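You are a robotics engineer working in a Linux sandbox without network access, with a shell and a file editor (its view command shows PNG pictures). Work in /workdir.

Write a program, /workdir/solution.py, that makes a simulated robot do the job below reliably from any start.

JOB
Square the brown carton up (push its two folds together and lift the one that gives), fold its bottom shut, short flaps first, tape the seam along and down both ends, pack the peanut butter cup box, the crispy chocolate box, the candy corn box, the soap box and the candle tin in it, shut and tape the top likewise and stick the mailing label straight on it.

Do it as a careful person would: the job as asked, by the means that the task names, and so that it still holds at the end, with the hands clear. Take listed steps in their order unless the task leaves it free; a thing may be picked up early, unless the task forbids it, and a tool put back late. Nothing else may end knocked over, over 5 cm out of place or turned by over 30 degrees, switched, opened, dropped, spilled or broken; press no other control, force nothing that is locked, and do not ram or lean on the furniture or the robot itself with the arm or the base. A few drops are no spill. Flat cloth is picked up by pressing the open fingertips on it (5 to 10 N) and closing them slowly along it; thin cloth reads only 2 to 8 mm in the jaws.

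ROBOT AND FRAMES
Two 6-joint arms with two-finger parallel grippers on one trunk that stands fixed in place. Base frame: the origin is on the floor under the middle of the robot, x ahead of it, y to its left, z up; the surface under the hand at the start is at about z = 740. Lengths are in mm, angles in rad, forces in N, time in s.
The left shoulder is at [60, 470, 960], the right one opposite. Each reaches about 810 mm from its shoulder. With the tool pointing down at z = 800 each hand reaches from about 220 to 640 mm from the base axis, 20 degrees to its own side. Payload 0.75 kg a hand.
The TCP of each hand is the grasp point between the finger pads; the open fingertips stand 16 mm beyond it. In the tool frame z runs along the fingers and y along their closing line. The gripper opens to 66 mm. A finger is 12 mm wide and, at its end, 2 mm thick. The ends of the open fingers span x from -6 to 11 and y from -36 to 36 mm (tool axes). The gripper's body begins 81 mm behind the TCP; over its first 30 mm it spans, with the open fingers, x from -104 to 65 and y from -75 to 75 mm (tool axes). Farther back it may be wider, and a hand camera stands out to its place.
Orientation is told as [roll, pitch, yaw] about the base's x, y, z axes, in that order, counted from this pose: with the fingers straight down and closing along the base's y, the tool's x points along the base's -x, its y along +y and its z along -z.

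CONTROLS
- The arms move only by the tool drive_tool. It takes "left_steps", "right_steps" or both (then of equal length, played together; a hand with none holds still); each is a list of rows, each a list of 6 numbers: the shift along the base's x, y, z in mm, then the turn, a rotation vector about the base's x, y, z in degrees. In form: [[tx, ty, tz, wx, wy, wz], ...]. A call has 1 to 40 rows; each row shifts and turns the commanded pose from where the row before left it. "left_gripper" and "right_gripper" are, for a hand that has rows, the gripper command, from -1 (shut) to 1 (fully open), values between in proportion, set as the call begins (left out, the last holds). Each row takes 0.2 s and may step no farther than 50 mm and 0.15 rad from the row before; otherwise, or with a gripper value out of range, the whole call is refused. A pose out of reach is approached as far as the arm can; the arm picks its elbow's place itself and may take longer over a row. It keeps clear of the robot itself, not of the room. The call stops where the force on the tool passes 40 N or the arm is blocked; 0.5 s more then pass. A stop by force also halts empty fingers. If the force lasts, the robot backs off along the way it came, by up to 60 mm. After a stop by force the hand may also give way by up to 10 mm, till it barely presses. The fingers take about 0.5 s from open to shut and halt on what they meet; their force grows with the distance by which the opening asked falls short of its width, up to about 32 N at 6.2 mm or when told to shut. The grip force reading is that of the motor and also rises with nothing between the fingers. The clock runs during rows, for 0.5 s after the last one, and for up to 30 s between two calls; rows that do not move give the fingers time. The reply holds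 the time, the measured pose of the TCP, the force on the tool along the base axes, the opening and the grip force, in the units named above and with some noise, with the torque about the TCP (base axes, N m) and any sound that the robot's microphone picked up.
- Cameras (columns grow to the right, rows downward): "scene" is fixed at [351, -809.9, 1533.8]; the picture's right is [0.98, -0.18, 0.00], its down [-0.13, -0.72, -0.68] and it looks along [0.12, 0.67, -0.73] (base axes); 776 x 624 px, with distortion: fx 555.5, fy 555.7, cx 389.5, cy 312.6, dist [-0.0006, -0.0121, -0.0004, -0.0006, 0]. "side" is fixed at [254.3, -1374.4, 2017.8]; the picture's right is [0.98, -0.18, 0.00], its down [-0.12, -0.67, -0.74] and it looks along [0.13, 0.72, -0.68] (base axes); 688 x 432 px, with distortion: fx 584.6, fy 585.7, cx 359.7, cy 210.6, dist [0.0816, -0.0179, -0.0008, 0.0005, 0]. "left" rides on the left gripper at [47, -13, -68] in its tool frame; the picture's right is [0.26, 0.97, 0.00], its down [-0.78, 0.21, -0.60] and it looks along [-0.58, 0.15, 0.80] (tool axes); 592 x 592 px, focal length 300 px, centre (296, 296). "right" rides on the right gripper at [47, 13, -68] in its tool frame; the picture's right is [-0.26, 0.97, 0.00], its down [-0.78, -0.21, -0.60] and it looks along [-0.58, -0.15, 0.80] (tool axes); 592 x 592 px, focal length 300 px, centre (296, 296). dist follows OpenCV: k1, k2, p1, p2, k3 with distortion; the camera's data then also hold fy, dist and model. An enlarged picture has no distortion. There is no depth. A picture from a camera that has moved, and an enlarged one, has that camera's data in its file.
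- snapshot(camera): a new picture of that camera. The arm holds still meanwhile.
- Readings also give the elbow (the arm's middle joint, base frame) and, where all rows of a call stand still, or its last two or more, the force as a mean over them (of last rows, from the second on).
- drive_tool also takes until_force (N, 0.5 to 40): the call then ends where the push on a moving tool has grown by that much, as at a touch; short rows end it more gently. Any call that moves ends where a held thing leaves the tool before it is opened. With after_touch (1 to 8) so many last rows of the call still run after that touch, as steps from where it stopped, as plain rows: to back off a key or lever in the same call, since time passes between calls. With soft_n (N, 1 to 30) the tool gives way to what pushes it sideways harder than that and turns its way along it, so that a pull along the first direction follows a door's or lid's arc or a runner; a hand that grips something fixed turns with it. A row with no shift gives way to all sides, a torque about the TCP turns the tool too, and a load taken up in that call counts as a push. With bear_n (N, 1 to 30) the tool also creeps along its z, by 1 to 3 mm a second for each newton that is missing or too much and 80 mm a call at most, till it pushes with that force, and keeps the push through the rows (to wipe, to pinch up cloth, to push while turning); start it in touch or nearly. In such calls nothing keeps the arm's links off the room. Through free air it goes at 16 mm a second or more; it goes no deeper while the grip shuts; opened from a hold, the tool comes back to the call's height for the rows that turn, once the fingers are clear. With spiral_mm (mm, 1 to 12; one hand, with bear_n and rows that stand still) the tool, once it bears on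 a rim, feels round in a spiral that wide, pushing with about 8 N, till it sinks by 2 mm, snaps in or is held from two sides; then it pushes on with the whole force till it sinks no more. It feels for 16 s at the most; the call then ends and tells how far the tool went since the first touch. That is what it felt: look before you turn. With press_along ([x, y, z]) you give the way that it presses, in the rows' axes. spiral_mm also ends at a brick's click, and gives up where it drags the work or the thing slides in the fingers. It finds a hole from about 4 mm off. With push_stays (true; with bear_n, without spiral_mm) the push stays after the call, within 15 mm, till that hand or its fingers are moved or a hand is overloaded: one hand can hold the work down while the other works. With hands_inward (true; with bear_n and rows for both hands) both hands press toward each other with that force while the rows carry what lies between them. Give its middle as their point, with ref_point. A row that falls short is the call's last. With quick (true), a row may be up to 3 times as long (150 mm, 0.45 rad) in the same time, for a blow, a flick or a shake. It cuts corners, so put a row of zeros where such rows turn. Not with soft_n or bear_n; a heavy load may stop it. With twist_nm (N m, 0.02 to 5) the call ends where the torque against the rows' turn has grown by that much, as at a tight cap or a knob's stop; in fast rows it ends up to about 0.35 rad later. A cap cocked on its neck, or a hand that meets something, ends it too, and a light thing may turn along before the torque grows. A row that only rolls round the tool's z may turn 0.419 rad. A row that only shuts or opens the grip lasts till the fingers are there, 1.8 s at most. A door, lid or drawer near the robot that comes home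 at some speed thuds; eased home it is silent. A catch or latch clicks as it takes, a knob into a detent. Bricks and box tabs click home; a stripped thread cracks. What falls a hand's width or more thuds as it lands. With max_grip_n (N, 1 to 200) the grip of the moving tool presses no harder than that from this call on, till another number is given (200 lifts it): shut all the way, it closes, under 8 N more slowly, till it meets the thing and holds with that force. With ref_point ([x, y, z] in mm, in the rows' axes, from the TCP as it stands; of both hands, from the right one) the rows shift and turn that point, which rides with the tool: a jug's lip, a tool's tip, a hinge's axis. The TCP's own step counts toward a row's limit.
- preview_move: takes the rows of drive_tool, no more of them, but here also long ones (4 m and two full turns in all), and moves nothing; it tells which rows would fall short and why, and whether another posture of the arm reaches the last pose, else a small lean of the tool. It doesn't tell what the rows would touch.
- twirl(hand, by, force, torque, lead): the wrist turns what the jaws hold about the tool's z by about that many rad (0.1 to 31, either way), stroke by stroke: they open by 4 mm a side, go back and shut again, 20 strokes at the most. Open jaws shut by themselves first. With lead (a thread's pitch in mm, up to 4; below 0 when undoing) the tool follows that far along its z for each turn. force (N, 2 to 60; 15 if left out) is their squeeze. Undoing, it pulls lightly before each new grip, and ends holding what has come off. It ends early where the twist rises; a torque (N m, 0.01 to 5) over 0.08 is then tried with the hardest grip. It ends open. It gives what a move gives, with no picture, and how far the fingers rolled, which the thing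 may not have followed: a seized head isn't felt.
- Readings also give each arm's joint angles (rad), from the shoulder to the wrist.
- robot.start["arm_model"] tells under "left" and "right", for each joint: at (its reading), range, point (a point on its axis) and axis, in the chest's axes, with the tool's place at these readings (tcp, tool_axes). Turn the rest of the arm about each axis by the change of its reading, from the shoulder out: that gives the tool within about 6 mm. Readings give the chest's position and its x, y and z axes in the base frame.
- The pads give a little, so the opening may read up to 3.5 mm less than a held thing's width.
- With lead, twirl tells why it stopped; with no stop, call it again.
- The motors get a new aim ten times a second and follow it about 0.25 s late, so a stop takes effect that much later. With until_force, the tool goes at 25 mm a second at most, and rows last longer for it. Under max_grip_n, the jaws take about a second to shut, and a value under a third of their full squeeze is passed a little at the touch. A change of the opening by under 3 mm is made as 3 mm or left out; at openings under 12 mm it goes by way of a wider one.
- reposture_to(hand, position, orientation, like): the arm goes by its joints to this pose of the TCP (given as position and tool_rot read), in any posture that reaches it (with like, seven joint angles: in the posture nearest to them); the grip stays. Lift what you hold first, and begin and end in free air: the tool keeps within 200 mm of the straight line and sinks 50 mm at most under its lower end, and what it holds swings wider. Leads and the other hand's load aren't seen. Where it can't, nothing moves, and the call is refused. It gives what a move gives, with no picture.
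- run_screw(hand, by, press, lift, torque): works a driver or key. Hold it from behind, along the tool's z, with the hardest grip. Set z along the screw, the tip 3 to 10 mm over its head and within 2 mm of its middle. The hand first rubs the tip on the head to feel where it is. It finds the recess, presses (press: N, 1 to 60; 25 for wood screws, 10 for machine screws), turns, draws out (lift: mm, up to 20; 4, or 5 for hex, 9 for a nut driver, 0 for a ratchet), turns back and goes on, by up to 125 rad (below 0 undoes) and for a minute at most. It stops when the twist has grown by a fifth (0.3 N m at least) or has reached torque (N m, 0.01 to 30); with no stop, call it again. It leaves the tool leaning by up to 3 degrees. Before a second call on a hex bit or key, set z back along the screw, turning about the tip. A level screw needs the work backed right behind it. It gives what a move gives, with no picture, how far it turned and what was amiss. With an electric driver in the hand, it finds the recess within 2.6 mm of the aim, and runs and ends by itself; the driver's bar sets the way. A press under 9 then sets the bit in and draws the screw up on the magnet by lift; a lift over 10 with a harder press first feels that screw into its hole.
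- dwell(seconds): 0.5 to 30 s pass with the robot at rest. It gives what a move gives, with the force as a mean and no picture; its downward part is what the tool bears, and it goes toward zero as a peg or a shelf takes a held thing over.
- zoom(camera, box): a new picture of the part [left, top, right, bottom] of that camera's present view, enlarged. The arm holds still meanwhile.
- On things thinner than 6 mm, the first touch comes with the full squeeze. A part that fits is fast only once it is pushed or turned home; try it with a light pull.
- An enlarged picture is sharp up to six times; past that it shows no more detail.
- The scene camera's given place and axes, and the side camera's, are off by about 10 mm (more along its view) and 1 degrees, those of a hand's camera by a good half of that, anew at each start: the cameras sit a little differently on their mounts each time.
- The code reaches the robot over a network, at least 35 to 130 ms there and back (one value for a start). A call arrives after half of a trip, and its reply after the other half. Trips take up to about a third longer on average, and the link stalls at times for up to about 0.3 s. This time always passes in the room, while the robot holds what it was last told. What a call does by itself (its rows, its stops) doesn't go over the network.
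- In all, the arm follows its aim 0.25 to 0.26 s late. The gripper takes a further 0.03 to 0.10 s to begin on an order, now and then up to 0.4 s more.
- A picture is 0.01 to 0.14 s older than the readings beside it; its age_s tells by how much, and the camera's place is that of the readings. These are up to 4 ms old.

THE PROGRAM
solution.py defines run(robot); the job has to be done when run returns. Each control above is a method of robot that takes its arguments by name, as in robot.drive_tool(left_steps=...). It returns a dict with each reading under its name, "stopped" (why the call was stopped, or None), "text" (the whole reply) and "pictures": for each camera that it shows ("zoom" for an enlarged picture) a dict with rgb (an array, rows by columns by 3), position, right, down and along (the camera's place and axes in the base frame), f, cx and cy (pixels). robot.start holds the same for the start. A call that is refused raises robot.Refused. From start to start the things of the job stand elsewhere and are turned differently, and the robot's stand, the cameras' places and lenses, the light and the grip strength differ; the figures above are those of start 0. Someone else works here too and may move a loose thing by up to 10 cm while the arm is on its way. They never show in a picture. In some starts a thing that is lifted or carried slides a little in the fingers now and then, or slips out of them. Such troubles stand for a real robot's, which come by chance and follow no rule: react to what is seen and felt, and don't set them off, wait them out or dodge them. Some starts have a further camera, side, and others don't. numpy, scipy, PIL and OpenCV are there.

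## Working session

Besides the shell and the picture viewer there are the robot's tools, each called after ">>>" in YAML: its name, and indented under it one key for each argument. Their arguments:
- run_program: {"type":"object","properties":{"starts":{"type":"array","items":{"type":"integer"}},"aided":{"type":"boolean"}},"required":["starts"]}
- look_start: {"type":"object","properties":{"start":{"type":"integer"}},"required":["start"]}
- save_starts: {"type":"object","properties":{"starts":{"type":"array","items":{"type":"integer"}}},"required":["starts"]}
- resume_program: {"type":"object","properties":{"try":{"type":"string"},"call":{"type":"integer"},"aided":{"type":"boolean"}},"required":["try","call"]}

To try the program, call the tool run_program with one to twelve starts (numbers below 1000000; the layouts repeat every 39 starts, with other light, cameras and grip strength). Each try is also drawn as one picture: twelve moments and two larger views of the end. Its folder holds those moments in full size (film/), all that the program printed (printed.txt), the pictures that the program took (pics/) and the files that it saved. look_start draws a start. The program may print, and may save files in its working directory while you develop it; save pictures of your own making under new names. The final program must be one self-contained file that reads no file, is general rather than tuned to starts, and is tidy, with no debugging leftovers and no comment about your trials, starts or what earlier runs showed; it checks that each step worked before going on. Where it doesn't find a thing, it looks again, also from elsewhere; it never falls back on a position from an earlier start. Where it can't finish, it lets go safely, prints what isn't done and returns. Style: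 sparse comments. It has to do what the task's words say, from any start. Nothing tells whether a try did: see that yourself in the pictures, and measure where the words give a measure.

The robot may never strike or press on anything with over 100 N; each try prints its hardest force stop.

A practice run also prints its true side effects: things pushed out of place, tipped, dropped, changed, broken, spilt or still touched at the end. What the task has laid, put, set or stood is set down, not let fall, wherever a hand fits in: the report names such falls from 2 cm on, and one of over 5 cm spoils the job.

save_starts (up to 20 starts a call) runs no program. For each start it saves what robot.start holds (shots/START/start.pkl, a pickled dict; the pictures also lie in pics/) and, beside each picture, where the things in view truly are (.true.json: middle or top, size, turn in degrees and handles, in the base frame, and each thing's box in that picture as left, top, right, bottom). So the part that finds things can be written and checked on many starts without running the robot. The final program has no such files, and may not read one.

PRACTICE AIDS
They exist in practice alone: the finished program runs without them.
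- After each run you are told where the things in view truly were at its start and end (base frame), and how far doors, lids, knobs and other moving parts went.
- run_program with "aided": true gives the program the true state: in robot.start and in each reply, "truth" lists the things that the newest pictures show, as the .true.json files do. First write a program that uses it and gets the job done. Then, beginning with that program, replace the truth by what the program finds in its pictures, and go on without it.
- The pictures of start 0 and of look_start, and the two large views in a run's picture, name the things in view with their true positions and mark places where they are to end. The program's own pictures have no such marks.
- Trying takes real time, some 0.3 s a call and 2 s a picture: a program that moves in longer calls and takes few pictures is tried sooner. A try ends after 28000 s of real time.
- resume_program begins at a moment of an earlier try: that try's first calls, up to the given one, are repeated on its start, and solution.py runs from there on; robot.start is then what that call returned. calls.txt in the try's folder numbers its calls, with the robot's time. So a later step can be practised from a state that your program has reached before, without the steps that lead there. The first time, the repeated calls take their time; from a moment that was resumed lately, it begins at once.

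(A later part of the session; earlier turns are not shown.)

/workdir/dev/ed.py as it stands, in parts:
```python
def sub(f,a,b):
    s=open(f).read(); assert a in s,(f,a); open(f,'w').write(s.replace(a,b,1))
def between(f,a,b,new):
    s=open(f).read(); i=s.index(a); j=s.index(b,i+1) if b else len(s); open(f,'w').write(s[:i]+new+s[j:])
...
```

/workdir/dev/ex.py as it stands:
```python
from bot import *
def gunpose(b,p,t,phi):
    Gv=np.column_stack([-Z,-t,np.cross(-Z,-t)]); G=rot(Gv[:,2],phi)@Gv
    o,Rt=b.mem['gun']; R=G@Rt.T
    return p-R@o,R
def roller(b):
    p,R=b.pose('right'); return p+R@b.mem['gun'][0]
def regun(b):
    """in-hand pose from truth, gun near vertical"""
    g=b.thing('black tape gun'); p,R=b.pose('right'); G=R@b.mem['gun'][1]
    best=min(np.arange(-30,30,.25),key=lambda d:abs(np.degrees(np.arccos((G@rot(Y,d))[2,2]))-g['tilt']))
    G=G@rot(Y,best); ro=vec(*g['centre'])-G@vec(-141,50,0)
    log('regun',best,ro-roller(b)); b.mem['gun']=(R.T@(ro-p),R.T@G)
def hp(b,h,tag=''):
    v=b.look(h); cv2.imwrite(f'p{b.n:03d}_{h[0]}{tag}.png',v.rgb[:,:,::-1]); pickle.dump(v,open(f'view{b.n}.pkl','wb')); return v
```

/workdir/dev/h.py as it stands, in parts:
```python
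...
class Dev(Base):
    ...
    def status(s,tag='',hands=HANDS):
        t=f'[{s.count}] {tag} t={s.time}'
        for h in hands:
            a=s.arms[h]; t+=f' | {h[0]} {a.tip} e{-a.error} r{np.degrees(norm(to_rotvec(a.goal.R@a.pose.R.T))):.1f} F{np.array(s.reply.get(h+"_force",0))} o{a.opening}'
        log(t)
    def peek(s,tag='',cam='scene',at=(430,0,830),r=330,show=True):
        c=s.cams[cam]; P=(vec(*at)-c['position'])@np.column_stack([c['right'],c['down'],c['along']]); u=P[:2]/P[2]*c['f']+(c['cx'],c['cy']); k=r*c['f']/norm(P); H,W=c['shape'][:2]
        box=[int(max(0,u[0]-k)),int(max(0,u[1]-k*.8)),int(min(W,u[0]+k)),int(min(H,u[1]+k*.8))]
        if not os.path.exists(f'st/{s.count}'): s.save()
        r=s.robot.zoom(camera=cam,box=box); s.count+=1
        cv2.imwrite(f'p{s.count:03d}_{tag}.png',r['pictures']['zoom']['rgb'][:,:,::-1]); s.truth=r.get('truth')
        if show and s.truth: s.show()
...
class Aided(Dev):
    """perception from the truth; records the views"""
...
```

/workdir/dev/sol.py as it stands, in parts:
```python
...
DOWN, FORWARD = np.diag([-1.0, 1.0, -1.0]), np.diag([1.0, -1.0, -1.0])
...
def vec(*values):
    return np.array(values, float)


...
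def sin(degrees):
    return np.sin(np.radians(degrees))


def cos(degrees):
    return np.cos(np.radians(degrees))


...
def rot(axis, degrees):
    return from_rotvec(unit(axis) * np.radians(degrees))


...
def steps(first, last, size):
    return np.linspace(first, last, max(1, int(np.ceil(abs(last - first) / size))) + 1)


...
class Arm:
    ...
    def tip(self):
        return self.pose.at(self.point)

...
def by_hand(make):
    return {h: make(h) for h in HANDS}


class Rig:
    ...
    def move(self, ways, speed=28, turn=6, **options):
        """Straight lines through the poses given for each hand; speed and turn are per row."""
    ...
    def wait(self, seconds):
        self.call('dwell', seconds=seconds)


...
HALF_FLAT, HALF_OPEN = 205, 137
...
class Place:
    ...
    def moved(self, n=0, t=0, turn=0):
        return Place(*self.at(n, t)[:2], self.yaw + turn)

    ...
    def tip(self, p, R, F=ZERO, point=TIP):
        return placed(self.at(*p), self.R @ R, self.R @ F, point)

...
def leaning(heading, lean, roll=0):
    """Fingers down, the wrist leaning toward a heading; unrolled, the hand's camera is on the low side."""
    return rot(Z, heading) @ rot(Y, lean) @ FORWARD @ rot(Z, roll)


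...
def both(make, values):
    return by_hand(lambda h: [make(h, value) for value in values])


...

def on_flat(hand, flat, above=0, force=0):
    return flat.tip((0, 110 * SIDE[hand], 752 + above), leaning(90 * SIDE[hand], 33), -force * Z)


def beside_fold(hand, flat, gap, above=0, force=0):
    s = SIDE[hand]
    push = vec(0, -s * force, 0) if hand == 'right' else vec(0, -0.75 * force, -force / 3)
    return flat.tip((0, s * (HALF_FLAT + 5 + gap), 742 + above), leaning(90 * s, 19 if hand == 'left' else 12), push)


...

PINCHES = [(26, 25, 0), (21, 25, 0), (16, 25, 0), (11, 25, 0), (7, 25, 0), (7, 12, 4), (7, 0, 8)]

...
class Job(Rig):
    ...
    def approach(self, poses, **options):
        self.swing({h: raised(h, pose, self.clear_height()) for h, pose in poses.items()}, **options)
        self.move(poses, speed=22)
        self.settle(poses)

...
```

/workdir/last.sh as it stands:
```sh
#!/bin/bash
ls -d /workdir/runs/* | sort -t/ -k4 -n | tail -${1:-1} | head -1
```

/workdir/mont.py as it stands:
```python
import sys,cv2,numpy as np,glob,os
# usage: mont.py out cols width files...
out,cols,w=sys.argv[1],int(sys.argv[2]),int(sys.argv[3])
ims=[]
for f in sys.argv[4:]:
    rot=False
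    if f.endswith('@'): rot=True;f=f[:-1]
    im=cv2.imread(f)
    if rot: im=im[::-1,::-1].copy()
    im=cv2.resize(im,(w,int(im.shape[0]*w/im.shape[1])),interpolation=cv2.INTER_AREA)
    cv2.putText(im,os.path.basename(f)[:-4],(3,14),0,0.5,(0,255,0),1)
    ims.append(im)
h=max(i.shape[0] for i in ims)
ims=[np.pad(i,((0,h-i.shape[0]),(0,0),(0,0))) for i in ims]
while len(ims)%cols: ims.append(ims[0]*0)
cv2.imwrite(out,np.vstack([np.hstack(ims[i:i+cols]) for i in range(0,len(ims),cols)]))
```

```bash
cd /workdir && cat src/c2_vision.py dev/h.py dev/truth.py build.py dev/ed.py sh.sh exp/e3.py exp/full.py
```

```text
# ---------------------------------------------------------------- cameras

MOUNT_AT = by_hand(lambda h: vec(47.55, -12.6 * SIDE[h], -67.77))
MOUNT_AXES = by_hand(lambda h: Rotation.from_matrix([[0.2561 * SIDE[h], -0.7757, -0.5768],
                                                     [0.9666, 0.2055 * SIDE[h], 0.1528 * SIDE[h]],
                                                     [0, -0.5967, 0.8025]]).as_matrix())


class View:
    """A picture of a hand's camera, with the joint angles at which it was taken."""

    def __init__(self, arm, picture):
        self.hand, self.rgb, self.opening = arm.hand, picture['rgb'], arm.opening
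        self.f, self.middle = picture['f'], vec(picture['cx'], picture['cy']) - 0.5
        axes = Rotation.from_matrix(np.column_stack([picture[k] for k in ('right', 'down', 'along')])).as_matrix()
        tool = placed(vec(*picture['position']), axes @ MOUNT_AXES[self.hand].T, point=MOUNT_AT[self.hand])
        self.angles = inverse(self.hand, tool, arm.angles)
        self.adjust(arm.offsets, arm.mount_error)

    def adjust(self, offsets, mount_error):
        self.tool = forward(self.hand, self.angles + offsets)
        self.C = self.tool.at(MOUNT_AT[self.hand] + mount_error[:3])
        self.R = self.tool.R @ from_rotvec(mount_error[3:]) @ MOUNT_AXES[self.hand]

    def project(self, points):
        local = (points - self.C) @ self.R
        return local[..., :2] / np.maximum(local[..., 2:], 1e-3) * self.f + self.middle

    def rays(self, pixels):
        """Directions in the camera's own axes."""
        d = (np.asarray(pixels, float) - self.middle) / self.f
        d = np.concatenate([d, np.ones(d.shape[:-1] + (1,))], -1)
        return d / norm(d, axis=-1, keepdims=True)

    def on_level(self, pixels, z):
        d = self.rays(pixels) @ self.R.T
        return self.C + d * ((z - self.C[2]) / d[..., 2:])


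def matches(views):
    """Pairs of views and of rays that show the same point."""
    sift, found, rows = cv2.SIFT_create(1200, contrastThreshold=0.02), [], []
    for view in views:
        bright = np.median([other.rgb.max(2) for other in views if other.hand == view.hand], axis=0)
        mask = cv2.erode((bright > 0.5 * np.percentile(bright, 75)).astype(np.uint8), np.ones((11, 11)))
        points, looks = sift.detectAndCompute(cv2.cvtColor(view.rgb, cv2.COLOR_RGB2GRAY), mask)
        found.append((view.rays([point.pt for point in points]), looks))
    for (i, (rays_a, a)), (j, (rays_b, b)) in itertools.combinations(enumerate(found), 2):
        rows += [np.r_[i, j, rays_a[best.queryIdx], rays_b[best.trainIdx]]
                 for best, second in cv2.BFMatcher().knnMatch(a, b, k=2) if best.distance < 0.7 * second.distance]
    rows = np.array(rows)
    return rows[:, 0].astype(int), rows[:, 1].astype(int), rows[:, 2:5], rows[:, 5:]


def calibration(views):
    """For each hand, the offsets of the joints and the error of the camera's mount that make the views agree."""
    i, j, rays_a, rays_b = matches(views)
    spread = np.r_[np.radians([1.5, 0.5, 0.5, 3, 1.5, 1.5]), 3, 3, 3, np.radians([0.4] * 3)]

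    def unpack(x):
        return {h: np.split(part * spread, 2) for h, part in zip(HANDS, np.split(x, 2))}

    def misfit(x):
        for view in views:
            view.adjust(*unpack(x)[view.hand])
        C, R = np.array([view.C for view in views]), np.array([view.R for view in views])
        a, b = np.einsum('nij,nj->ni', R[i], rays_a), np.einsum('nij,nj->ni', R[j], rays_b)
        normal_a, normal_b = np.cross(C[j] - C[i], a), np.cross(C[j] - C[i], b)
        return views[0].f * (normal_a * b).sum(1) / np.sqrt((normal_a ** 2 + normal_b ** 2).sum(1))

    x = np.zeros(24)
    for scale in (12, 6, 3, 1.5, 0.7, 0.4, 0.4):
        weight = 0.5 / scale / (1 + (misfit(x) / scale) ** 2)
        x = least_squares(lambda x: np.r_[misfit(x) * weight, x], x, max_nfev=6).x
    if (np.abs(misfit(x)) < 1).sum() < 200:
        raise Trouble('the pictures of the hands do not agree')
    return unpack(x)
import sys,os,pickle,time
from sol import *
import sol
np.set_printoptions(precision=1, suppress=True, linewidth=220)
LOG=open('log.txt','a')
def log(*a): print(*a,file=LOG,flush=True)
Base=getattr(sol,'Job',Rig)
class Dev(Base):
    watch=['C']; verbose=False
    def __init__(s,robot,run=None,call=0,old=False):
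        os.makedirs('st',exist_ok=True); s.count=call; s.truth=None; s.time=0
        if run and not old:
            d=pickle.load(open(f'/workdir/runs/{run}/st/{call}','rb')); s.__dict__.update(d); s.robot=robot
        elif run:
            n,cal,raw,cmd,mem=pickle.load(open(f'/workdir/runs/{run}/st/{call}','rb')); Rig.__init__(s,robot); s.cams=mem['cams']; s.old=mem
            for h,a in s.arms.items(): a.offsets,a.mount_error=cal[h][:6],cal[h][6:]; a.restart()
        else:
            Base.__init__(s,robot)
            s.cams={c:{**{k:v for k,v in p.items() if k!='rgb'},'shape':p['rgb'].shape} for c,p in robot.start['pictures'].items()}
        s.reply=robot.start
    def save(s): pickle.dump({k:v for k,v in s.__dict__.items() if k not in('robot','reply','views')},open(f'st/{s.count}','wb'))
    def keep(s):
        if s.count and not os.path.exists(f'st/{s.count}'): s.save()
    def drive(s,paths,**k):
        s.keep(); before={h:s.arms[h].angles for h in paths}; Base.drive(s,paths,**k)
        with open('rec.pkl','ab') as f:
            for h in paths:
                a=s.arms[h]; pickle.dump(dict(n=s.count,h=h,q0=before[h],q=a.angles,qc=inverse(h,a.sent,a.angles),lead=a.lead,F=a.goal.F,point=a.point,loads=a.loads,off=a.offsets,opening=a.opening),f)
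    def reposture(s,*a,**k): s.keep(); return Base.reposture(s,*a,**k)
    def call(s,control,**k):
        if control in('snapshot','dwell'): s.keep()
        r=Base.call(s,control,**k); s.count+=1
        if 'time' in r and control!='snapshot': s.reply=r; s.time=r['time']
        if r.get('truth'): s.truth=r['truth']
        if r.get('stopped'): log('STOP',s.count,r['stopped'][:110])
        if r.get('heard') and s.verbose: log('  heard',s.count,r['heard'])
        return r
    def status(s,tag='',hands=HANDS):
        t=f'[{s.count}] {tag} t={s.time}'
        for h in hands:
            a=s.arms[h]; t+=f' | {h[0]} {a.tip} e{-a.error} r{np.degrees(norm(to_rotvec(a.goal.R@a.pose.R.T))):.1f} F{np.array(s.reply.get(h+"_force",0))} o{a.opening}'
        log(t)
    def peek(s,tag='',cam='scene',at=(430,0,830),r=330,show=True):
        c=s.cams[cam]; P=(vec(*at)-c['position'])@np.column_stack([c['right'],c['down'],c['along']]); u=P[:2]/P[2]*c['f']+(c['cx'],c['cy']); k=r*c['f']/norm(P); H,W=c['shape'][:2]
        box=[int(max(0,u[0]-k)),int(max(0,u[1]-k*.8)),int(min(W,u[0]+k)),int(min(H,u[1]+k*.8))]
        if not os.path.exists(f'st/{s.count}'): s.save()
        r=s.robot.zoom(camera=cam,box=box); s.count+=1
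        cv2.imwrite(f'p{s.count:03d}_{tag}.png',r['pictures']['zoom']['rgb'][:,:,::-1]); s.truth=r.get('truth')
        if show and s.truth: s.show()
    def show(s):
        o=[]
        for t in s.truth:
            n=t['name'].replace('brown carton','C').replace(' flap','').replace('bottom','B').replace('top','T')
            if 'now' in t: o.append(f"{n[2:]}={t['now']:.0f}")
            elif n in s.watch: o.append(f"{n} {t['centre']} y{t['yaw']} t{t['tilt']}")
        log('     ',', '.join(sorted(o)))
    def tr(s,cam='scene'): s.call('snapshot',camera=cam); s.truth and s.show()
    def thing(s,name): return next((t for t in s.truth or () if t['name']==name),None)
    def hp(s,h,tag=''):
        r=s.call('snapshot',camera=h); cv2.imwrite(f'p{s.count:03d}_{h[0]}{tag}.png',r['pictures'][h]['rgb'][:,:,::-1])
        a=s.arms[h]; pickle.dump((h,r['pictures'][h],a.angles,a.offsets,a.mount_error,r.get('truth')),open(f'view{s.count}.pkl','wb'))
from truth import *
def pack_view(v):
    d=dict(v.__dict__); d['rgb']=cv2.imencode('.png',v.rgb)[1]; return d
class Aided(Dev):
    """perception from the truth; records the views"""
    after=True
    def look(s,hands=HANDS):
        out=[]; s.seen={}
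        for h in hands:
            s.truth=None; v=Base.look(s,[h])[0]; v.truth=s.truth; v.n=s.count; s.seen.update(names(s.truth)); out.append(v)
        return out
    def complete(s,f):
        for cam in ('scene','side','left','right'):
            r=f(s.seen)
            if r: return r
            if cam in s.cams: s.truth=None; s.call('snapshot',camera=cam); s.seen.update(names(s.truth))
        return f(s.seen)
    def record(s,kind,views,**k):
        os.makedirs('vw',exist_ok=True)
        pickle.dump(dict(kind=kind,views=[pack_view(v) for v in views],truth=s.seen,shape=s.shape,box=s.box,angles=dict(s.angles),bench=s.bench,grasp=s.grasp,
            arms={h:(a.pose,a.opening) for h,a in s.arms.items()},**k),open(f'vw/{s.count:03d}_{kind}.pkl','wb'))
    def find_things(s,views):
        for v in views: v.adjust(s.arms[v.hand].offsets,s.arms[v.hand].mount_error); s.seen.update(names(v.truth))
        T=s.seen; lab=true_label(T); tr={t:true_treat(T,t) for t in TREATS}; tb=T['treat board']; ob=T['tool board']
        s.record('things',views)
        s.bench=Bench(lab.moved(-199,469),[(Place(*ob['centre'][:2],ob['yaw']+90),TOOL_BOARD),(Place(*tb['centre'][:2],wrap(tb['yaw'],180)),TREAT_BOARD)],true_gun(T),lab,tr)
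        s.box=true_box(T,'flat',None)[0]; log('things',s.box,tb,ob,s.bench.gun,lab)
    def find_carton(s,views,guess):
        r=s.complete(lambda T:true_box(T,s.shape,guess)); s.record('carton',views,guess=guess)
        if not r: log('no truth',sorted(s.seen)); return False
        s.box=r[0]; s.angles={k:v for k,v in r[1].items() if k[0]!='wall'}
        w=s.seen.get(C+' left wall',{}); f=s.seen.get(C,{})
        log(f'[{s.count}] t={s.time} {s.shape} {s.box} d{guess.local(s.box.c)[:2]} {s.box.yaw-guess.yaw:.1f} wall {w.get("now")} z {w.get("centre",[0]*3)[2]} tilt {f.get("tilt")}',' '.join(f'{k[0][0]}{k[1][0].upper()}={v:.0f}' for k,v in s.angles.items()))
        if s.shape!='flat' and abs(w.get('now',90)-90)>15: raise Trouble('not square')
        return True
    def find_gun(s,views):
        g=s.complete(true_gun); s.record('gun',views); s.bench.gun=g; return True
    def find_label(s,views):
        g=s.complete(true_label); s.record('label',views); s.bench.label=g; return True
    def find_treat(s,treat,views):
        g=s.complete(lambda T:true_treat(T,treat)); s.record('treat',views,treat=treat.name); s.bench.treats[treat]=g; return True
    def find_grasp(s,views):
        g=s.complete(lambda T:T.get('black tape gun')); s.record('grasp',views); P=s.arms['right'].pose
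        c=(vec(*g['centre'])-P.p)@P.R; h=(vec(*g['handles'][0])-P.p)@P.R
        def res(x):
            G=Grasp(x[0],vec(x[1],0,x[2])); return np.r_[G.roller+G.R@vec(-141,50,0)-c,G.roller+G.R@vec(-235,33,0)-h,x[1:]*0.05]
        x=least_squares(res,[8,0,0]).x; s.grasp=Grasp(x[0],vec(x[1],0,x[2])); log('  grasp',x,res(x),s.arms['right'].opening)
    def find_label_in_hand(s,views,spot):
        g=s.complete(lambda T:T.get('mailing label')); s.record('inhand',views,spot=spot); d=spot.local(vec(*g['centre'])); log('  label in hand',d,g['yaw'],g['tilt'],spot)
        return spot.moved(0,-d[1])
    def steps(s,first=0,last=99):
        for i,st in enumerate(s.STEPS):
            if first<=i<=last:
                s.save(); log(f'--- {i} {st} call {s.count} t={s.time}'); s.heard=''
                try: getattr(s,st)()
                except (Trouble,s.robot.Refused) as e: log('TROUBLE',e); s.status(); s.peek('trouble'); return
                if s.after: s.peek(st,show=False)
                if s.heard: log('  heard',s.heard[:600])
        s.wait(.5); s.save()
"""true state from truth lists"""
from sol import *
def names(truth): return {t['name']:t for t in truth or ()}
C='brown carton'
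def walls(T):
    W={k:vec(*T[n]['centre']) for k,n in(('front',C),('back',C+' back wall'),('left',C+' left wall'),('right',C+' right wall')) if n in T}
    return W
def true_box(T,shape,guess):
    """place, angles; None if the truth is not complete"""
    W=walls(T)
    if shape=='flat':
        if C not in T: return None
        return Place(*T[C]['centre'][:2],T[C]['yaw']+90).moved(0,-85),{}
    if not('left' in W and 'right' in W): return None
    c=(W['left']+W['right'])/2; t=W['left']-W['right']; yaw=guess.yaw+wrap(bearing(t)-90-guess.yaw,180)
    box=Place(c[0],c[1],yaw); A={}
    if shape in RIM:
        end='bottom' if shape=='bottom up' else 'top'
        for side,kind in(('left','short'),('right','short'),('front','long'),('back','long')):
            f=T.get(f'{C} {side} {end} flap')
            if f is None: return None
            p=box.local(vec(*f['pivot'])); A[kind,'left' if p[1 if kind=='short' else 0]>0 else 'right']=f['now']
    else:
        if C+' left wall' in T: A['wall','left']=T[C+' left wall']['now']
    return box,A
def true_gun(T):
    g=T.get('black tape gun')
    return g and Place(*g['centre'][:2],g['yaw']).moved(141,-50)
def true_label(T):
    g=T.get('mailing label')
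    return g and Place(*g['centre'][:2],g['yaw']+90)
def true_treat(T,t):
    g=T.get(t.name)
    return g and Place(*g['centre'][:2],g['yaw'])
"""build.py final | build.py <experiment file>"""
import sys,glob,shutil
src=''.join(open(f).read() for f in sorted(glob.glob('/workdir/src/*.py')))
open('/workdir/dev/sol.py','w').write(src)
if len(sys.argv)>1:
    if sys.argv[1]=='final': open('/workdir/solution.py','w').write(src)
    else: open('/workdir/solution.py','w').write("import sys; sys.path.insert(0,'/workdir/dev')\nfrom h import *\n"+open(sys.argv[1]).read())
def sub(f,a,b):
    s=open(f).read(); assert a in s,(f,a); open(f,'w').write(s.replace(a,b,1))
def between(f,a,b,new):
    s=open(f).read(); i=s.index(a); j=s.index(b,i+1) if b else len(s); open(f,'w').write(s[:i]+new+s[j:])
A='/workdir/src/a_geometry.py'; B='/workdir/src/b_rig.py'; T='/workdir/src/c1_things.py'; V='/workdir/src/c2_vision.py'; P='/workdir/src/d_paths.py'; L='/workdir/src/e_plan.py'; J='/workdir/src/f_job.py'
#!/bin/bash
# show last run: log + montage of peeks
D=$(/workdir/last.sh); echo $D; cut -c1-${W:-260} $D/log.txt | tail -${N:-60}; grep -v "^truly" $D/printed.txt | tail -8 | cut -c1-300
python3 -c "import cv2,numpy;cv2.imwrite(\"/workdir/v/a.png\",numpy.zeros((8,8,3)))" 2>/dev/null; F=$(ls $D/p[0-9]*.png 2>/dev/null); [ -n "$F" ] && python3 /workdir/mont.py /workdir/v/a.png ${1:-4} ${2:-400} $F
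def run(robot):
    b=Aided(robot,'072_start16',35); self=b
    flat=self.box; shift=82; tube=flat.moved(0,85-shift)
    self.approach(by_hand(lambda h: beside_fold(h, flat, 9, 16)))
    self.move(both(lambda h, way: beside_fold(h, flat, *way), [(6, 1), (0, 0, 2), (0, 0, 15)]), speed=5); b.status('pushed')
    A=[2,26,44,62,84]
    for a0,a1 in zip(A,A[1:]):
        self.move(both(lambda h, angle: raising(h, flat, angle, shift), steps(a0, a1, 3))); b.status(str(a1)); b.peek(str(a1),cam='side' if 0 else 'scene')
    aside = self.arms['left'].goal.back(0) + 35 * flat.t
    self.move({'left': [aside + 40 * Z, aside + 190 * Z, on_back_wall(tube, 82, 35)]}); b.status('left up'); b.peek('up')
    self.move({'left': on_back_wall(tube, 82, 0, 7)}, speed=8); b.status('on'); b.peek('on')
    self.shift({'right': 30 * Z - 60 * flat.t}); b.tr()
    self.move({'left': [on_back_wall(tube, angle, 0, 7) for angle in steps(82, 135, 4.5)]}); b.status('135'); b.peek('135')
    self.wait(10)
    self.move({'left': [on_back_wall(tube, angle, 0, angle / 10 - 6.5) for angle in steps(135, 90, 7.5)] + [on_back_wall(tube, 90, 40)]}); b.peek('end')
def run(robot):
    b=Aided(robot,'067_start16',24); b.steps(1,5)
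```

```bash
cd /workdir && grep -n "def square" -A75 dev/steps.py | head -150; ls runs | tail -12; cat runs/074*/printed.txt | tail -60
```

```text
4:def square(b,c,yaw):
5-    F=frame(yaw); W=lambda x,y,z: vec(c[0],c[1],0)+F@vec(x,y,z)
6-    RL=F@aim(vec(0,-np.sin(0.7),-np.cos(0.7)),y=X)
7-    RR=lambda t: F@aim(vec(0,np.sin(rad(t)),-np.cos(rad(t))),y=-X)
8-    b.go(left=tip(W(0,216,800),RL),right=tip(W(0,-216,830),RR(12)))
9-    b.go(left=tip(W(0,214,756),RL),right=tip(W(0,-216,758),RR(12)),speed=12)
10-    b.settle(*HANDS,tol=3)
11-    b.go(left=tip(W(0,212,742),RL),right=tip(W(0,-216,745),RR(12)),speed=5)
12-    b.go(left=tip(W(0,203,742),RL),right=tip(W(0,-190,745),RR(12)),speed=5); b.status('pushed')
13-    def arc(a0,a1,hinge=-35,step=4):
14-        P=[]
15-        for a in np.linspace(a0,a1,int(abs(a1-a0)/step)+1)[1:]:
16-            t=rad(a); r=158; off=np.interp(a,[0,30,60],[0,4,7])
17-            P.append(tip(W(0,hinge-r*np.cos(t)-off*np.sin(t),745+r*np.sin(t)-off*np.cos(t)),RR(np.interp(a,[0,10,45,135],[12,12,40,45]))))
18-        return P
19-    b.follow(right=arc(0,84)); b.status('84')
20-    hinge=-35
21-    top=lambda a,dz: tip(W(0,hinge+85-173*np.cos(rad(a)),744+173*np.sin(rad(a))+dz),RL)
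22-    b.follow(left=[tip(W(0,250,790),RL),tip(W(0,250,950),RL),top(81,35)]); b.tr()
23-    b.go(left=top(81,-10),speed=8); b.status('top'); b.tr()
24-    A=np.linspace(81,135,13)[1:]
25-    b.shift('right',F@vec(0,-60,30)); b.tr()
26-    b.follow(left=[top(a,-10) for a in A]); b.status('135'); b.tr()
27-    b.grip('left',1,40); b.grip('left',1,15); b.tr()
28-    b.follow(left=[top(a,dz) for a,dz in zip(np.linspace(135,90,7),np.linspace(-10,-4,7))]); b.status('90'); b.tr()
29-    b.go(left=top(90,50)); b.tr()
30-def clamp(c,R,ax,k,half,tilt=30,at=(0,0,0),yaw=0,force=0):
31-    """poses of both hands pressing on opposite walls; ax points from right to left hand"""
32-    out={}
33-    for h in HANDS:
34-        n=-SIDE[h]*(R@ax); y=SIDE[h]*(R@k); m=np.cross(y,n)
35-        t=rad(tilt)*(m@-Z)+rad(yaw)*(m@np.cross(Z,n))
36-        out[h]=tip(c+R@vec(*at)-n*half,aim(n*np.cos(t)+m*np.sin(t),y=y),n*force)
37-    return out
38-def both(P): return {h:[p[h] for p in P] for h in HANDS}
39-def carton(b):
40-    """true carton frame: x long (right->left wall), y front->back wall, z bottom->top"""
41-    T={t['name']:vec(*t['centre']) for t in b.truth if 'centre' in t}
42-    n='brown carton '
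43-    return T
44-def short_arc(c,F,hz,a0,a1,step=8):
45-    P=[]
46-    for a in np.linspace(a0,a1,max(2,int(abs(a1-a0)/step)+1)):
47-        r=np.interp(a,[0,90,135],[55,55,55]); t=rad(a); tau=rad(np.interp(a,[0,70,120,150],[45,40,22,2])); o={}
48-        for h in HANDS:
49-            s=SIDE[h]; p=vec(0,s*(121.5-r*np.sin(t)+5*np.cos(t)),hz+r*np.cos(t)+3*np.sin(t))
50-            o[h]=tip(vec(*c[:2],0)+F@p,F@aim(vec(0,-s*np.sin(tau),-np.cos(tau)),y=s*X))
51-        P.append(o)
52-    return both(P)
53-def pinch(c,R,tau,at,out=0,half=121.5):
54-    """both hands on the short flaps. R columns: u (toward left hand), w (toward the pinched end), v"""
55-    u,w,v=R.T; t=rad(tau); z=-w*np.cos(t)+v*np.sin(t)
56-    return {h:(c+SIDE[h]*half*u+at[0]*w+at[1]*v-out*z,aim(z,y=u),np.zeros(3)) for h in HANDS}
57-def axes(psi):
58-    F=frame(psi); return F@X,F@Y
59-def long_pinch(c,psi,z,out=0,splay=0):
60-    n,t=axes(psi); o={}
61-    for h,tilt,along in (('left',25,55),('right',5,10)):
62-        s=SIDE[h]; K=rot(t,s*splay); d=-s*t*np.sin(rad(tilt))-K@Z*np.cos(rad(tilt))
63-        o[h]=(vec(c[0],c[1],z-73)+K@Z*73+s*(86.5*n+along*t)-out*d,aim(d,y=s*K@n))
64-    return o
65-def long_arc(c,psi,hz,a0,a1,step=8,sink=0,force=0):
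66-    n,t=axes(psi); P=[]
67-    for a in np.linspace(a0,a1,max(2,int(abs(a1-a0)/step)+1)):
68-        r=55; A=rad(a); tau=rad(np.interp(a,[0,90],[50,40])); o={}
69-        for h in HANDS:
70-            s=SIDE[h]; p=vec(c[0],c[1],hz+r*np.cos(A)+4*np.sin(A)-sink)+s*n*(86.5-r*np.sin(A)+5*np.cos(A))+s*25*t
71-            o[h]=tip(p,aim(-s*n*np.sin(tau)-Z*np.cos(tau),y=-s*t),-Z*force)
72-        P.append(o)
73-    return both(P)
74-class Taper:
75-    def __init__(s,b,c,psi): s.b=b; s.c=vec(c[0],c[1],0); s.n,s.t=axes(psi)
76-    def G(s,u,z,phi,ft=0,fz=0): return (*gunpose(s.b,s.c+u*s.t+z*Z,s.t,phi),ft*s.t-fz*Z)
77-    def st(s,tag,at=None,r=130,cam='scene'):
78-        b=s.b; b.status(tag); d=roller(b)-s.c; G=b.pose('right')[1]@b.mem['gun'][1]; F=b.force('right')
79-        b.peek(tag,at=roller(b) if at is None else at,r=r,cam=cam,show=False); g=b.thing('black tape gun'); C=b.thing('brown carton')
063_start16
064_start16
065_start16
066_start35
067_start16
068_start16
069_start16
070_start16
071_start16
072_start16
073_start16
074_start16
```

```bash
cd /workdir && W=230 ./sh.sh 4 400; cat runs/074*/calls.txt | tail -30 | cut -c1-200
```

```text
/workdir/runs/074_start16
[41] pushed t=56.9 | l [426.3 208.  740.9] e[ 1.3  1.  -1.1] r0.6 F[-5.4 19.5  7.9] o66.0 | r [ 428.1 -212.1  742.1] e[3.1 0.9 0.1] r0.9 F[ -5.3 -24.6   7.4] o66.0
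[42] 26 t=59.4 | l [425.5 207.8 741. ] e[ 0.5  0.8 -2.5] r0.6 F[ 0.1 13.2 -3.7] o66.0 | r [ 423.1 -195.   814.1] e[-1.9  3.1  0.7] r0.2 F[ -0.7 -12.2   0.9] o66.0
      C [426.0, 81.0, 742.0] y-90.0 t0, back wall=152, left B=0, left T=0, left wall=28, right B=0, right T=-0, right wall=28
[44] 44 t=61.6 | l [425.2 182.  743.1] e[ 0.2  2.4 -1.9] r0.4 F[-3.3 10.4  0.2] o66.0 | r [ 423.1 -199.2  850. ] e[-1.9  0.5  2.1] r0.3 F[-0.9 -8.6  1.3] o66.0
      C [426.0, 54.0, 743.0] y-90.0 t1, back B=0, back wall=138, left B=0, left T=0, left wall=42, right B=0, right T=-0, right wall=42
[46] 62 t=63.9 | l [428.  155.5 742.2] e[ 3.   6.6 -2.8] r0.6 F[-0.3  7.2  1.5] o66.0 | r [ 425.1 -190.3  880.6] e[0.1 1.  2.8] r0.4 F[-3.1 -8.4  3.3] o66.0
      C [428.0, 28.0, 743.0] y-90.0 t1, back B=0, back wall=122, left B=0, left T=0, left wall=58, right B=0, right T=-0, right wall=58
[48] 84 t=66.5 | l [431.5 132.2 743.6] e[ 6.5  7.2 -1.4] r0.6 F[0.  7.9 3.1] o66.0 | r [ 426.7 -154.6  905.7] e[1.7 0.7 7.5] r1.0 F[-3.9 -7.4  6.7] o66.0
      C [430.0, 6.0, 745.0] y-91.0 t1, back B=0, back wall=99, left B=0, left T=0, left wall=81, right B=0, right T=-0, right wall=81
[50] left up t=69.7 | l [424.5  61.2 947.5] e[-0.5  0.3 -2.8] r0.5 F[-4.3  2.3 -1.1] o66.0 | r [ 416.8 -142.8  900.1] e[-8.2 12.6  1.9] r1.2 F[-1.1 -2.2  0.5] o66.0
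      C [423.0, 90.0, 742.0] y-90.0 t0, back B=0, back T=0, back wall=157, left T=0, left wall=23, right B=1, right T=0, right wall=23
[52] on t=71.5 | l [421.4  62.8 906.7] e[-3.6  1.9 -8.6] r1.1 F[0.4 0.2 1.3] o66.0 | r [ 416.8 -142.8  900.1] e[-8.2 12.6  1.9] r1.2 F[-1.2 -1.7 -0.3] o66.0
      C [423.0, 90.0, 742.0] y-90.0 t0, back B=0, back T=0, back wall=157, left B=0, left wall=23, right B=1, right T=0, right wall=23
      C [423.0, 90.0, 742.0] y-90.0 t0, back B=0, back T=0, back wall=157, front B=0, left B=0, left T=0, left wall=23, right wall=23
[56] 135 t=76.6 | l [423.8 209.2 859.9] e[-1.2  1.8 -6.4] r1.1 F[ 1.7 -0.5  1.4] o66.0 | r [ 425.1 -218.2  927.1] e[ 0.1 -2.8 -1.1] r0.1 F[4.1 2.9 1.7] o66.0
      C [423.0, 90.0, 742.0] y-90.0 t0, back wall=157, front B=0, front T=0, left B=0, left T=0, left wall=23, right wall=23
      C [423.0, 90.0, 742.0] y-90.0 t0, back wall=157, left B=0, left T=0, left wall=23, right B=1, right T=0, right wall=23
31 41.3 s drive_tool
32 42.5 s drive_tool
33 46.0 s drive_tool
34 46.2 s snapshot
35 46.4 s snapshot
36 49.4 s drive_tool
37 51.1 s drive_tool
38 52.0 s drive_tool
39 52.8 s drive_tool
40 53.6 s drive_tool
41 56.9 s drive_tool
42 59.4 s drive_tool
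43 59.5 s zoom
44 61.6 s drive_tool
45 61.8 s zoom
46 63.9 s drive_tool
47 64.0 s zoom
48 66.5 s drive_tool
49 66.7 s zoom
50 69.7 s drive_tool
51 69.9 s zoom
52 71.5 s drive_tool
53 71.7 s zoom
54 73.0 s drive_tool
55 73.1 s snapshot
56 76.6 s drive_tool
57 76.8 s zoom
58 87.4 s dwell
59 89.9 s drive_tool
60 90.1 s zoom
```

View /workdir/v/a.png

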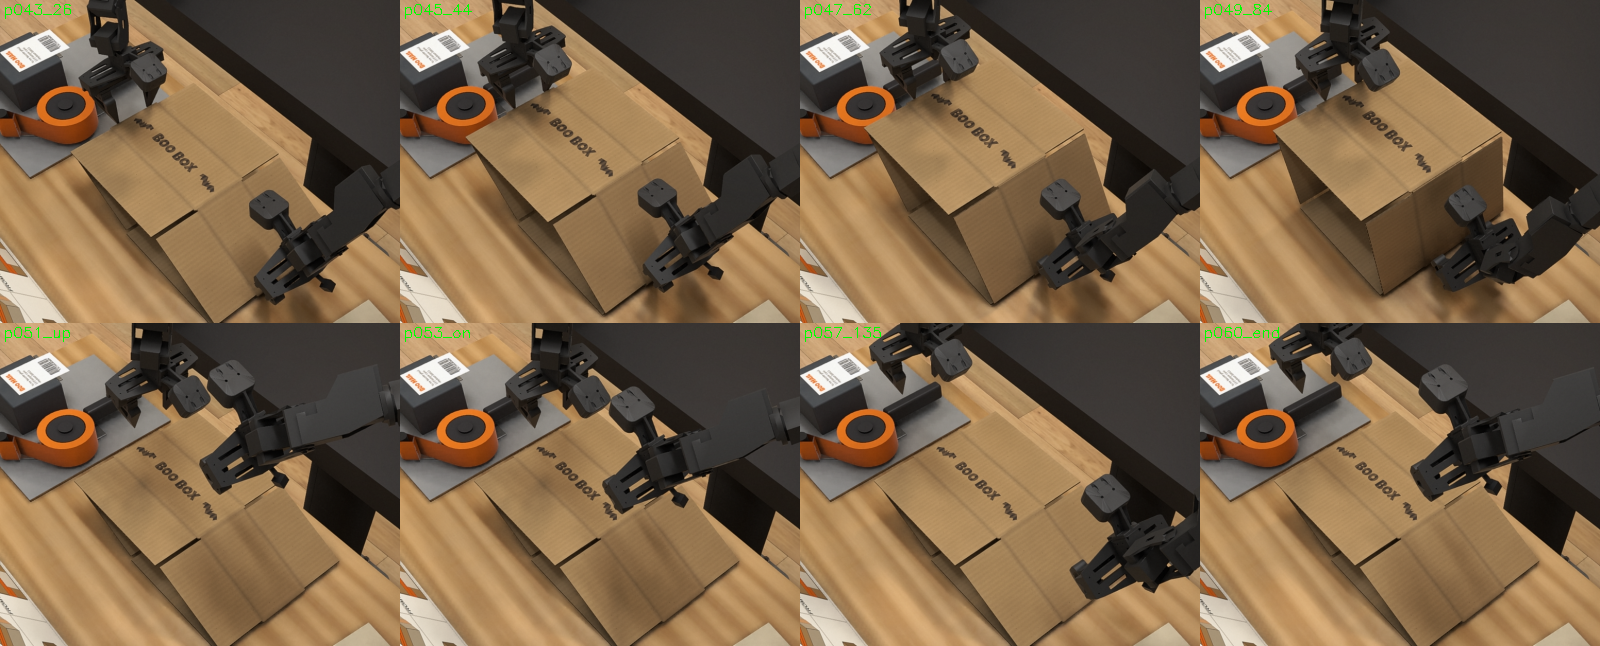

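```bash
cd /workdir
python3 - <<'E'
import sys; sys.path.insert(0,'dev')
from ed import *
between(P,'def beside_fold','PINCHES =','''def backing(flat, angle, gap=0, above=0, force=1):
    """The left fingers at the fold that stays on the table, while the walls stand at that angle."""
    push = -np.interp(angle, *SQUEEZE) * Y - np.interp(angle, [14, 28], [3, 0]) * Z
    return flat.tip((0, HALF_FLAT + 5 + gap, np.interp(angle, [20, 32, 90], [742, 745, 749]) + above),
                    leaning(90, np.interp(angle, [40, 90], [19, 52])), force * push)


def raising(flat, angle, gap=0, above=0, force=1):
    """One right finger lifts the other fold by friction; the second comes to bear on the wall that faces up."""
    depth = np.interp(angle, [18, 42], [2, 19])
    inward = depth * min(0.33, cos(angle) / (sin(angle) + 1e-6))
    p = 0, -35 - 171 * cos(angle) - 3 * sin(angle) + inward - gap, 744 + 174 * sin(angle) - depth + above
    down = np.interp(angle, [0, 14, 26, 45, 80, 90, 135], [0, -1, 1, 3, 4, 10, 9])
    R = rot(X, 16) @ rot(Y, -np.interp(angle, [0, 60], [6, 28])) @ DOWN
    return flat.tip(p, R, force * (np.interp(angle, *SQUEEZE) * Y - down * Z), vec(4, -33, 16))


''')
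sub(P,"def on_flat(","SQUEEZE = [14, 26, 40, 60, 90, 115], [10, 8.5, 7.5, 7, 4, 0]\n\n\ndef on_flat(")
E
cat > exp/e3.py <<'E'
def run(robot):
    b=Aided(robot,'072_start16',35); self=b
    flat=self.box; shift=82; tube=flat.moved(0,85-shift)
    def pose(h,angle,*a):
        return (backing if h=='left' else raising)(flat.moved(0,-np.interp(angle,[28,76],[0,shift])),angle,*a)
    self.approach(by_hand(lambda h: pose(h,0,9,16,0)))
    self.move(both(lambda h, way: pose(h,0,*way), [(6, 1,0), (0, 0, .2), (0, 0, 1)]), speed=5); b.status('pushed'); b.peek('pushed',at=(425,-200,760),r=120)
    A=[0,12,26,44,62,90]
    for a0,a1 in zip(A,A[1:]):
        self.move(both(pose, steps(a0, a1, 3))); b.status(str(a1)); b.peek(str(a1))
    self.move({'left':[pose('left',90,25,10,0),pose('left',90,90,90,0),pose('left',90,150,190,0)]}); b.status('left up'); b.peek('up')
    for a0,a1 in ((90,112),(112,138)):
        self.move({'right': [pose('right',a) for a in steps(a0,a1,4)]}); b.status(str(a1)); b.peek(str(a1))
    self.wait(10)
    self.move({'right': [pose('right',a,0,0,(a-90)/60) for a in steps(135,90,7.5)]+[pose('right',90,10,50,0)]}); b.peek('end')
E
python3 build.py exp/e3.py; python3 dev/mock2.py 2>&1 | tail -5
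```

```text
Traceback (most recent call last):
  File "/workdir/dev/mock2.py", line 6, in <module>
    st=pickle.load(open(f'/workdir/runs/{m[1]}/st/{m[2]}','rb'))
                                         ~^^^
TypeError: 'NoneType' object is not subscriptable
```

>>> resume_program:
  try: "072_start16"
  call: 35
  aided: true

```text
start 16: the program crashed; ended at 64 s after 13 calls; force stops 1, the hardest at 42 N; side effects: parcel is still touched; parcel right is still touched; parcel left is still touched; picture: runs/075_start16/film.png
truly, at the start (base frame, mm): brown carton middle [439.0, 75.0, 742.0], turned -90.0 degrees; peanut butter cup box middle [611.0, 437.0, 760.0], turned -6.0 degrees; brown carton inside top [394.0, 75.0, 828.0], turned -90.0 degrees; crispy chocolate box middle [601.0, 345.0, 759.0], turned -4.0 degrees; candy corn box middle [477.0, 452.0, 761.0], turned -9.0 degrees; soap box middle [472.0, 359.0, 761.0], turned -6.0 degrees; candle tin middle [384.0, 408.0, 764.0], turned -96.0 degrees; mailing label middle [464.0, -469.0, 821.0], turned -90.0 degrees; brown carton back bottom flap middle [345.0, -95.0, 752.0], turned to 0.0 degrees (shut 90.0, open 0.0); brown carton front bottom flap middle [345.0, 75.0, 742.0], turned to 0.0 degrees (shut 90.0, open 0.0); brown carton left bottom flap middle [349.0, 110.0, 749.0], turned to 0.0 degrees (shut 90.0, open 0.0); brown carton back wall middle [439.0, -95.0, 752.0], turned to 178.0 degrees (shut 90.0, open 0.0); brown carton right bottom flap middle [349.0, -130.0, 745.0], turned to -0.0 degrees (shut 90.0, open 0.0); brown carton left wall middle [439.0, 110.0, 749.0], turned to 2.0 degrees (shut 90.0, open 0.0); brown carton right wall middle [439.0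, -130.0, 745.0], turned to 2.0 degrees (shut 90.0, open 0.0); brown carton back top flap middle [533.0, -95.0, 752.0], turned to 0.0 degrees (shut 90.0, open 0.0)
truly, at the end (base frame, mm): brown carton middle [444.0, 64.0, 785.0], turned -90.0 degrees; peanut butter cup box middle [611.0, 437.0, 760.0], turned -6.0 degrees; brown carton inside top [402.0, 94.0, 867.0], turned -90.0 degrees; crispy chocolate box middle [601.0, 345.0, 759.0], turned -4.0 degrees; candy corn box middle [477.0, 452.0, 761.0], turned -9.0 degrees; soap box middle [472.0, 359.0, 761.0], turned -6.0 degrees; candle tin middle [384.0, 408.0, 764.0], turned -96.0 degrees; mailing label middle [464.0, -469.0, 821.0], turned -90.0 degrees; brown carton right wall middle [445.0, -128.0, 857.0], turned to 2.2 degrees (shut 90.0, open 0.0); brown carton left wall middle [444.0, 100.0, 779.0], turned to 2.2 degrees (shut 90.0, open 0.0); brown carton back wall middle [445.0, -92.0, 852.0], turned to 177.8 degrees (shut 90.0, open 0.0); brown carton right bottom flap middle [355.0, -127.0, 859.0], turned to 0.0 degrees (shut 90.0, open 0.0); brown carton right top flap middle [534.0, -128.0, 855.0], turned to -0.0 degrees (shut 90.0, open 0.0); brown carton left bottom flap middle [354.0, 100.0, 782.0], turned to 0.0 degrees (shut 90.0, open 0.0); brown carton left top flap middle [534.0, 99.0, 777.0], turned to 0.0 degrees (shut 90.0, open 0.0); brown carton back bottom flap middle [351.0, -91.0, 854.0], turned to 0.0 degrees (shut 90.0, open 0.0)
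truly, parts that move: brown carton back bottom flap turns from 90 (shut) to 0 (open) degrees: 0 at the start, 0 to 0 on the way, 0 at the end; brown carton front bottom flap turns from 90 (shut) to 0 (open) degrees: 0 at the start, 0 to 0.1 on the way, 0.1 at the end; brown carton left bottom flap turns from 90 (shut) to 0 (open) degrees: 0 at the start, 0 to 0 on the way, 0 at the end; brown carton back wall turns from 90 (shut) to 0 (open) degrees: 178 at the start, 177.8 to 178 on the way, 177.8 at the end; brown carton right bottom flap turns from 90 (shut) to 0 (open) degrees: -0 at the start, -0 to -0 on the way, 0 at the end; brown carton left wall turns from 90 (shut) to 0 (open) degrees: 2 at the start, 2 to 2.2 on the way, 2.2 at the end; brown carton right wall turns from 90 (shut) to 0 (open) degrees: 2 at the start, 2 to 2.2 on the way, 2.2 at the end; brown carton back top flap turns from 90 (shut) to 0 (open) degrees: 0 at the start, 0 to 0 on the way, 0 at the end
Traceback (most recent call last):
  File "solution.py", line 12, in run
    self.move(both(pose, steps(a0, a1, 3))); b.status(str(a1)); b.peek(str(a1))
    ~~~~~~~~~^^^^^^^^^^^^^^^^^^^^^^^^^^^^^^
  File "/workdir/dev/sol.py", line 267, in move
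    self.drive({h: path[i:i + 40] for h, path in paths.items()}, **options)
    ~~~~~~~~~~^^^^^^^^^^^^^^^^^^^^^^^^^^^^^^^^^^^^^^^^^^^^^^^^^^^^^^^^^^^^^
  File "/workdir/dev/h.py", line 25, in drive
    s.keep(); before={h:s.arms[h].angles for h in paths}; Base.drive(s,paths,**k)
                                                          ~~~~~~~~~~^^^^^^^^^^^^^
  File "/workdir/dev/sol.py", line 254, in drive
    raise Trouble(stopped)
sol.Trouble: stopped in row 4 (left hand): the force on the tool passed its limit at 42 N (the readings are from after the stop); the commanded pose is now the measured one
```

```bash
cd /workdir && W=230 ./sh.sh 4 400
```

```text
/workdir/runs/075_start16
[38] pushed t=53.9 | l [424.1 206.2 740.9] e[-0.9 -0.8 -1.1] r0.5 F[-4.3 15.   7.3] o66.0 | r [ 425.  -174.2  750.7] e[-0.   2.4 -0.4] r0.3 F[ -4.  -15.3   1.1] o66.0
      C [427.0, 80.0, 742.0] y-90.0 t0, back B=0, back wall=178, left B=0, left T=0, left wall=2, right B=0, right T=-0, right wall=2
[40] 12 t=55.7 | l [424.1 206.1 741. ] e[-0.9 -0.9 -1. ] r0.6 F[-4.9 14.8  7.8] o66.0 | r [ 422.2 -173.4  783.8] e[-2.8  0.1 -3.5] r0.3 F[ 4.6 -7.5 -1.7] o66.0
      C [426.0, 80.0, 752.0] y-91.0 t5, back B=0, back wall=178, left B=0, left T=0, left wall=2, right B=0, right T=-0, right wall=2
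[42] 26 t=57.7 | l [426.7 208.6 741.3] e[ 1.7  1.6 -2.2] r0.5 F[-0.7 14.1 -4.7] o66.0 | r [ 430.  -165.8  817.6] e[ 5.  -7.  -4.1] r0.6 F[ -1.  -13.7  -0.5] o66.0
      C [430.0, 83.0, 762.0] y-90.0 t10, back B=0, back wall=178, left B=0, left T=0, left wall=2, right B=0, right T=-0, right wall=2
[44] 44 t=60.0 | l [431.4 197.8 741.1] e[ 6.4 18.1 -4.8] r0.7 F[ 0.1 15.9 11.1] o66.0 | r [ 434.3 -168.7  848.5] e[  9.3 -16.3  -6.5] r1.6 F[  4.3 -13.3   1. ] o66.0
      C [434.0, 75.0, 771.0] y-90.0 t14, back B=0, back wall=178, left B=0, left T=0, left wall=2, right B=0, right T=-0, right wall=2
[46] 62 t=62.2 | l [440.1 185.  743.1] e[15.1 36.1 -4. ] r1.8 F[-5.6 29.2 14.5] o66.0 | r [ 443.9 -171.2  883.9] e[ 18.9 -30.2  -3.9] r3.3 F[  1.5 -20.7   2.7] o66.0
      C [443.0, 65.0, 784.0] y-90.0 t19, back B=0, back wall=178, left B=0, left T=0, left wall=2, right B=0, right T=-0, right wall=2
STOP 48 stopped in row 4 (left hand): the force on the tool passed its limit at 42 N (the readings are from after the 
    self.drive({h: path[i:i + 40] for h, path in paths.items()}, **options)
    ~~~~~~~~~~^^^^^^^^^^^^^^^^^^^^^^^^^^^^^^^^^^^^^^^^^^^^^^^^^^^^^^^^^^^^^
  File "/workdir/dev/h.py", line 25, in drive
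    s.keep(); before={h:s.arms[h].angles for h in paths}; Base.drive(s,paths,**k)
                                                          ~~~~~~~~~~^^^^^^^^^^^^^
  File "/workdir/dev/sol.py", line 254, in drive
    raise Trouble(stopped)
sol.Trouble: stopped in row 4 (left hand): the force on the tool passed its limit at 42 N (the readings are from after the stop); the commanded pose is now the measured one
```

View /workdir/v/a.png

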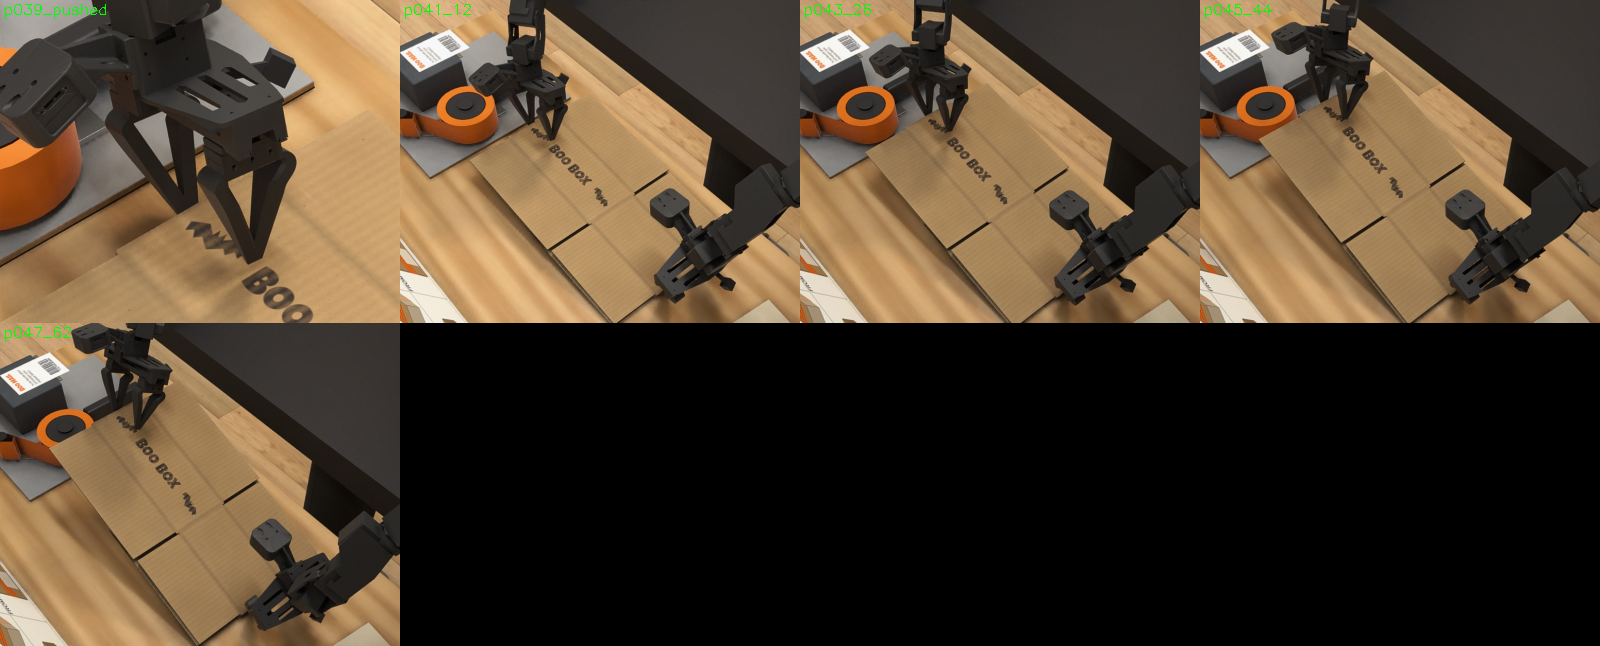

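```bash
cd /workdir && cat > exp/e3.py <<'E'
def run(robot):
    b=Aided(robot,'072_start16',35); self=b
    flat=self.box; shift=82; tube=flat.moved(0,85-shift)
    def pose(h,angle,*a):
        return (backing if h=='left' else raising)(flat.moved(0,-np.interp(angle,[28,76],[0,shift])),angle,*a)
    self.approach(by_hand(lambda h: pose(h,0,9,16,0)))
    self.move(both(lambda h, way: pose(h,0,*way), [(6, 1,0), (0, 0, .2), (0, 0, .3)]), speed=5); b.status('pushed'); b.tr()
    for up in (10,20,35):
        self.move({'right':pose('right',0,0,up,.3)},speed=5); b.status(str(up)); b.peek('up',at=(425,0,760),r=260)
    b.wait(2); b.tr()
    for f in (.8,1.4,2):
        self.move({'right':pose('right',0,0,25,f),'left':pose('left',0,0,0,f)},speed=5); b.status(str(f)); b.peek('f',at=(425,0,760),r=260)
E
python3 build.py exp/e3.py
```

```text
(no output)
```

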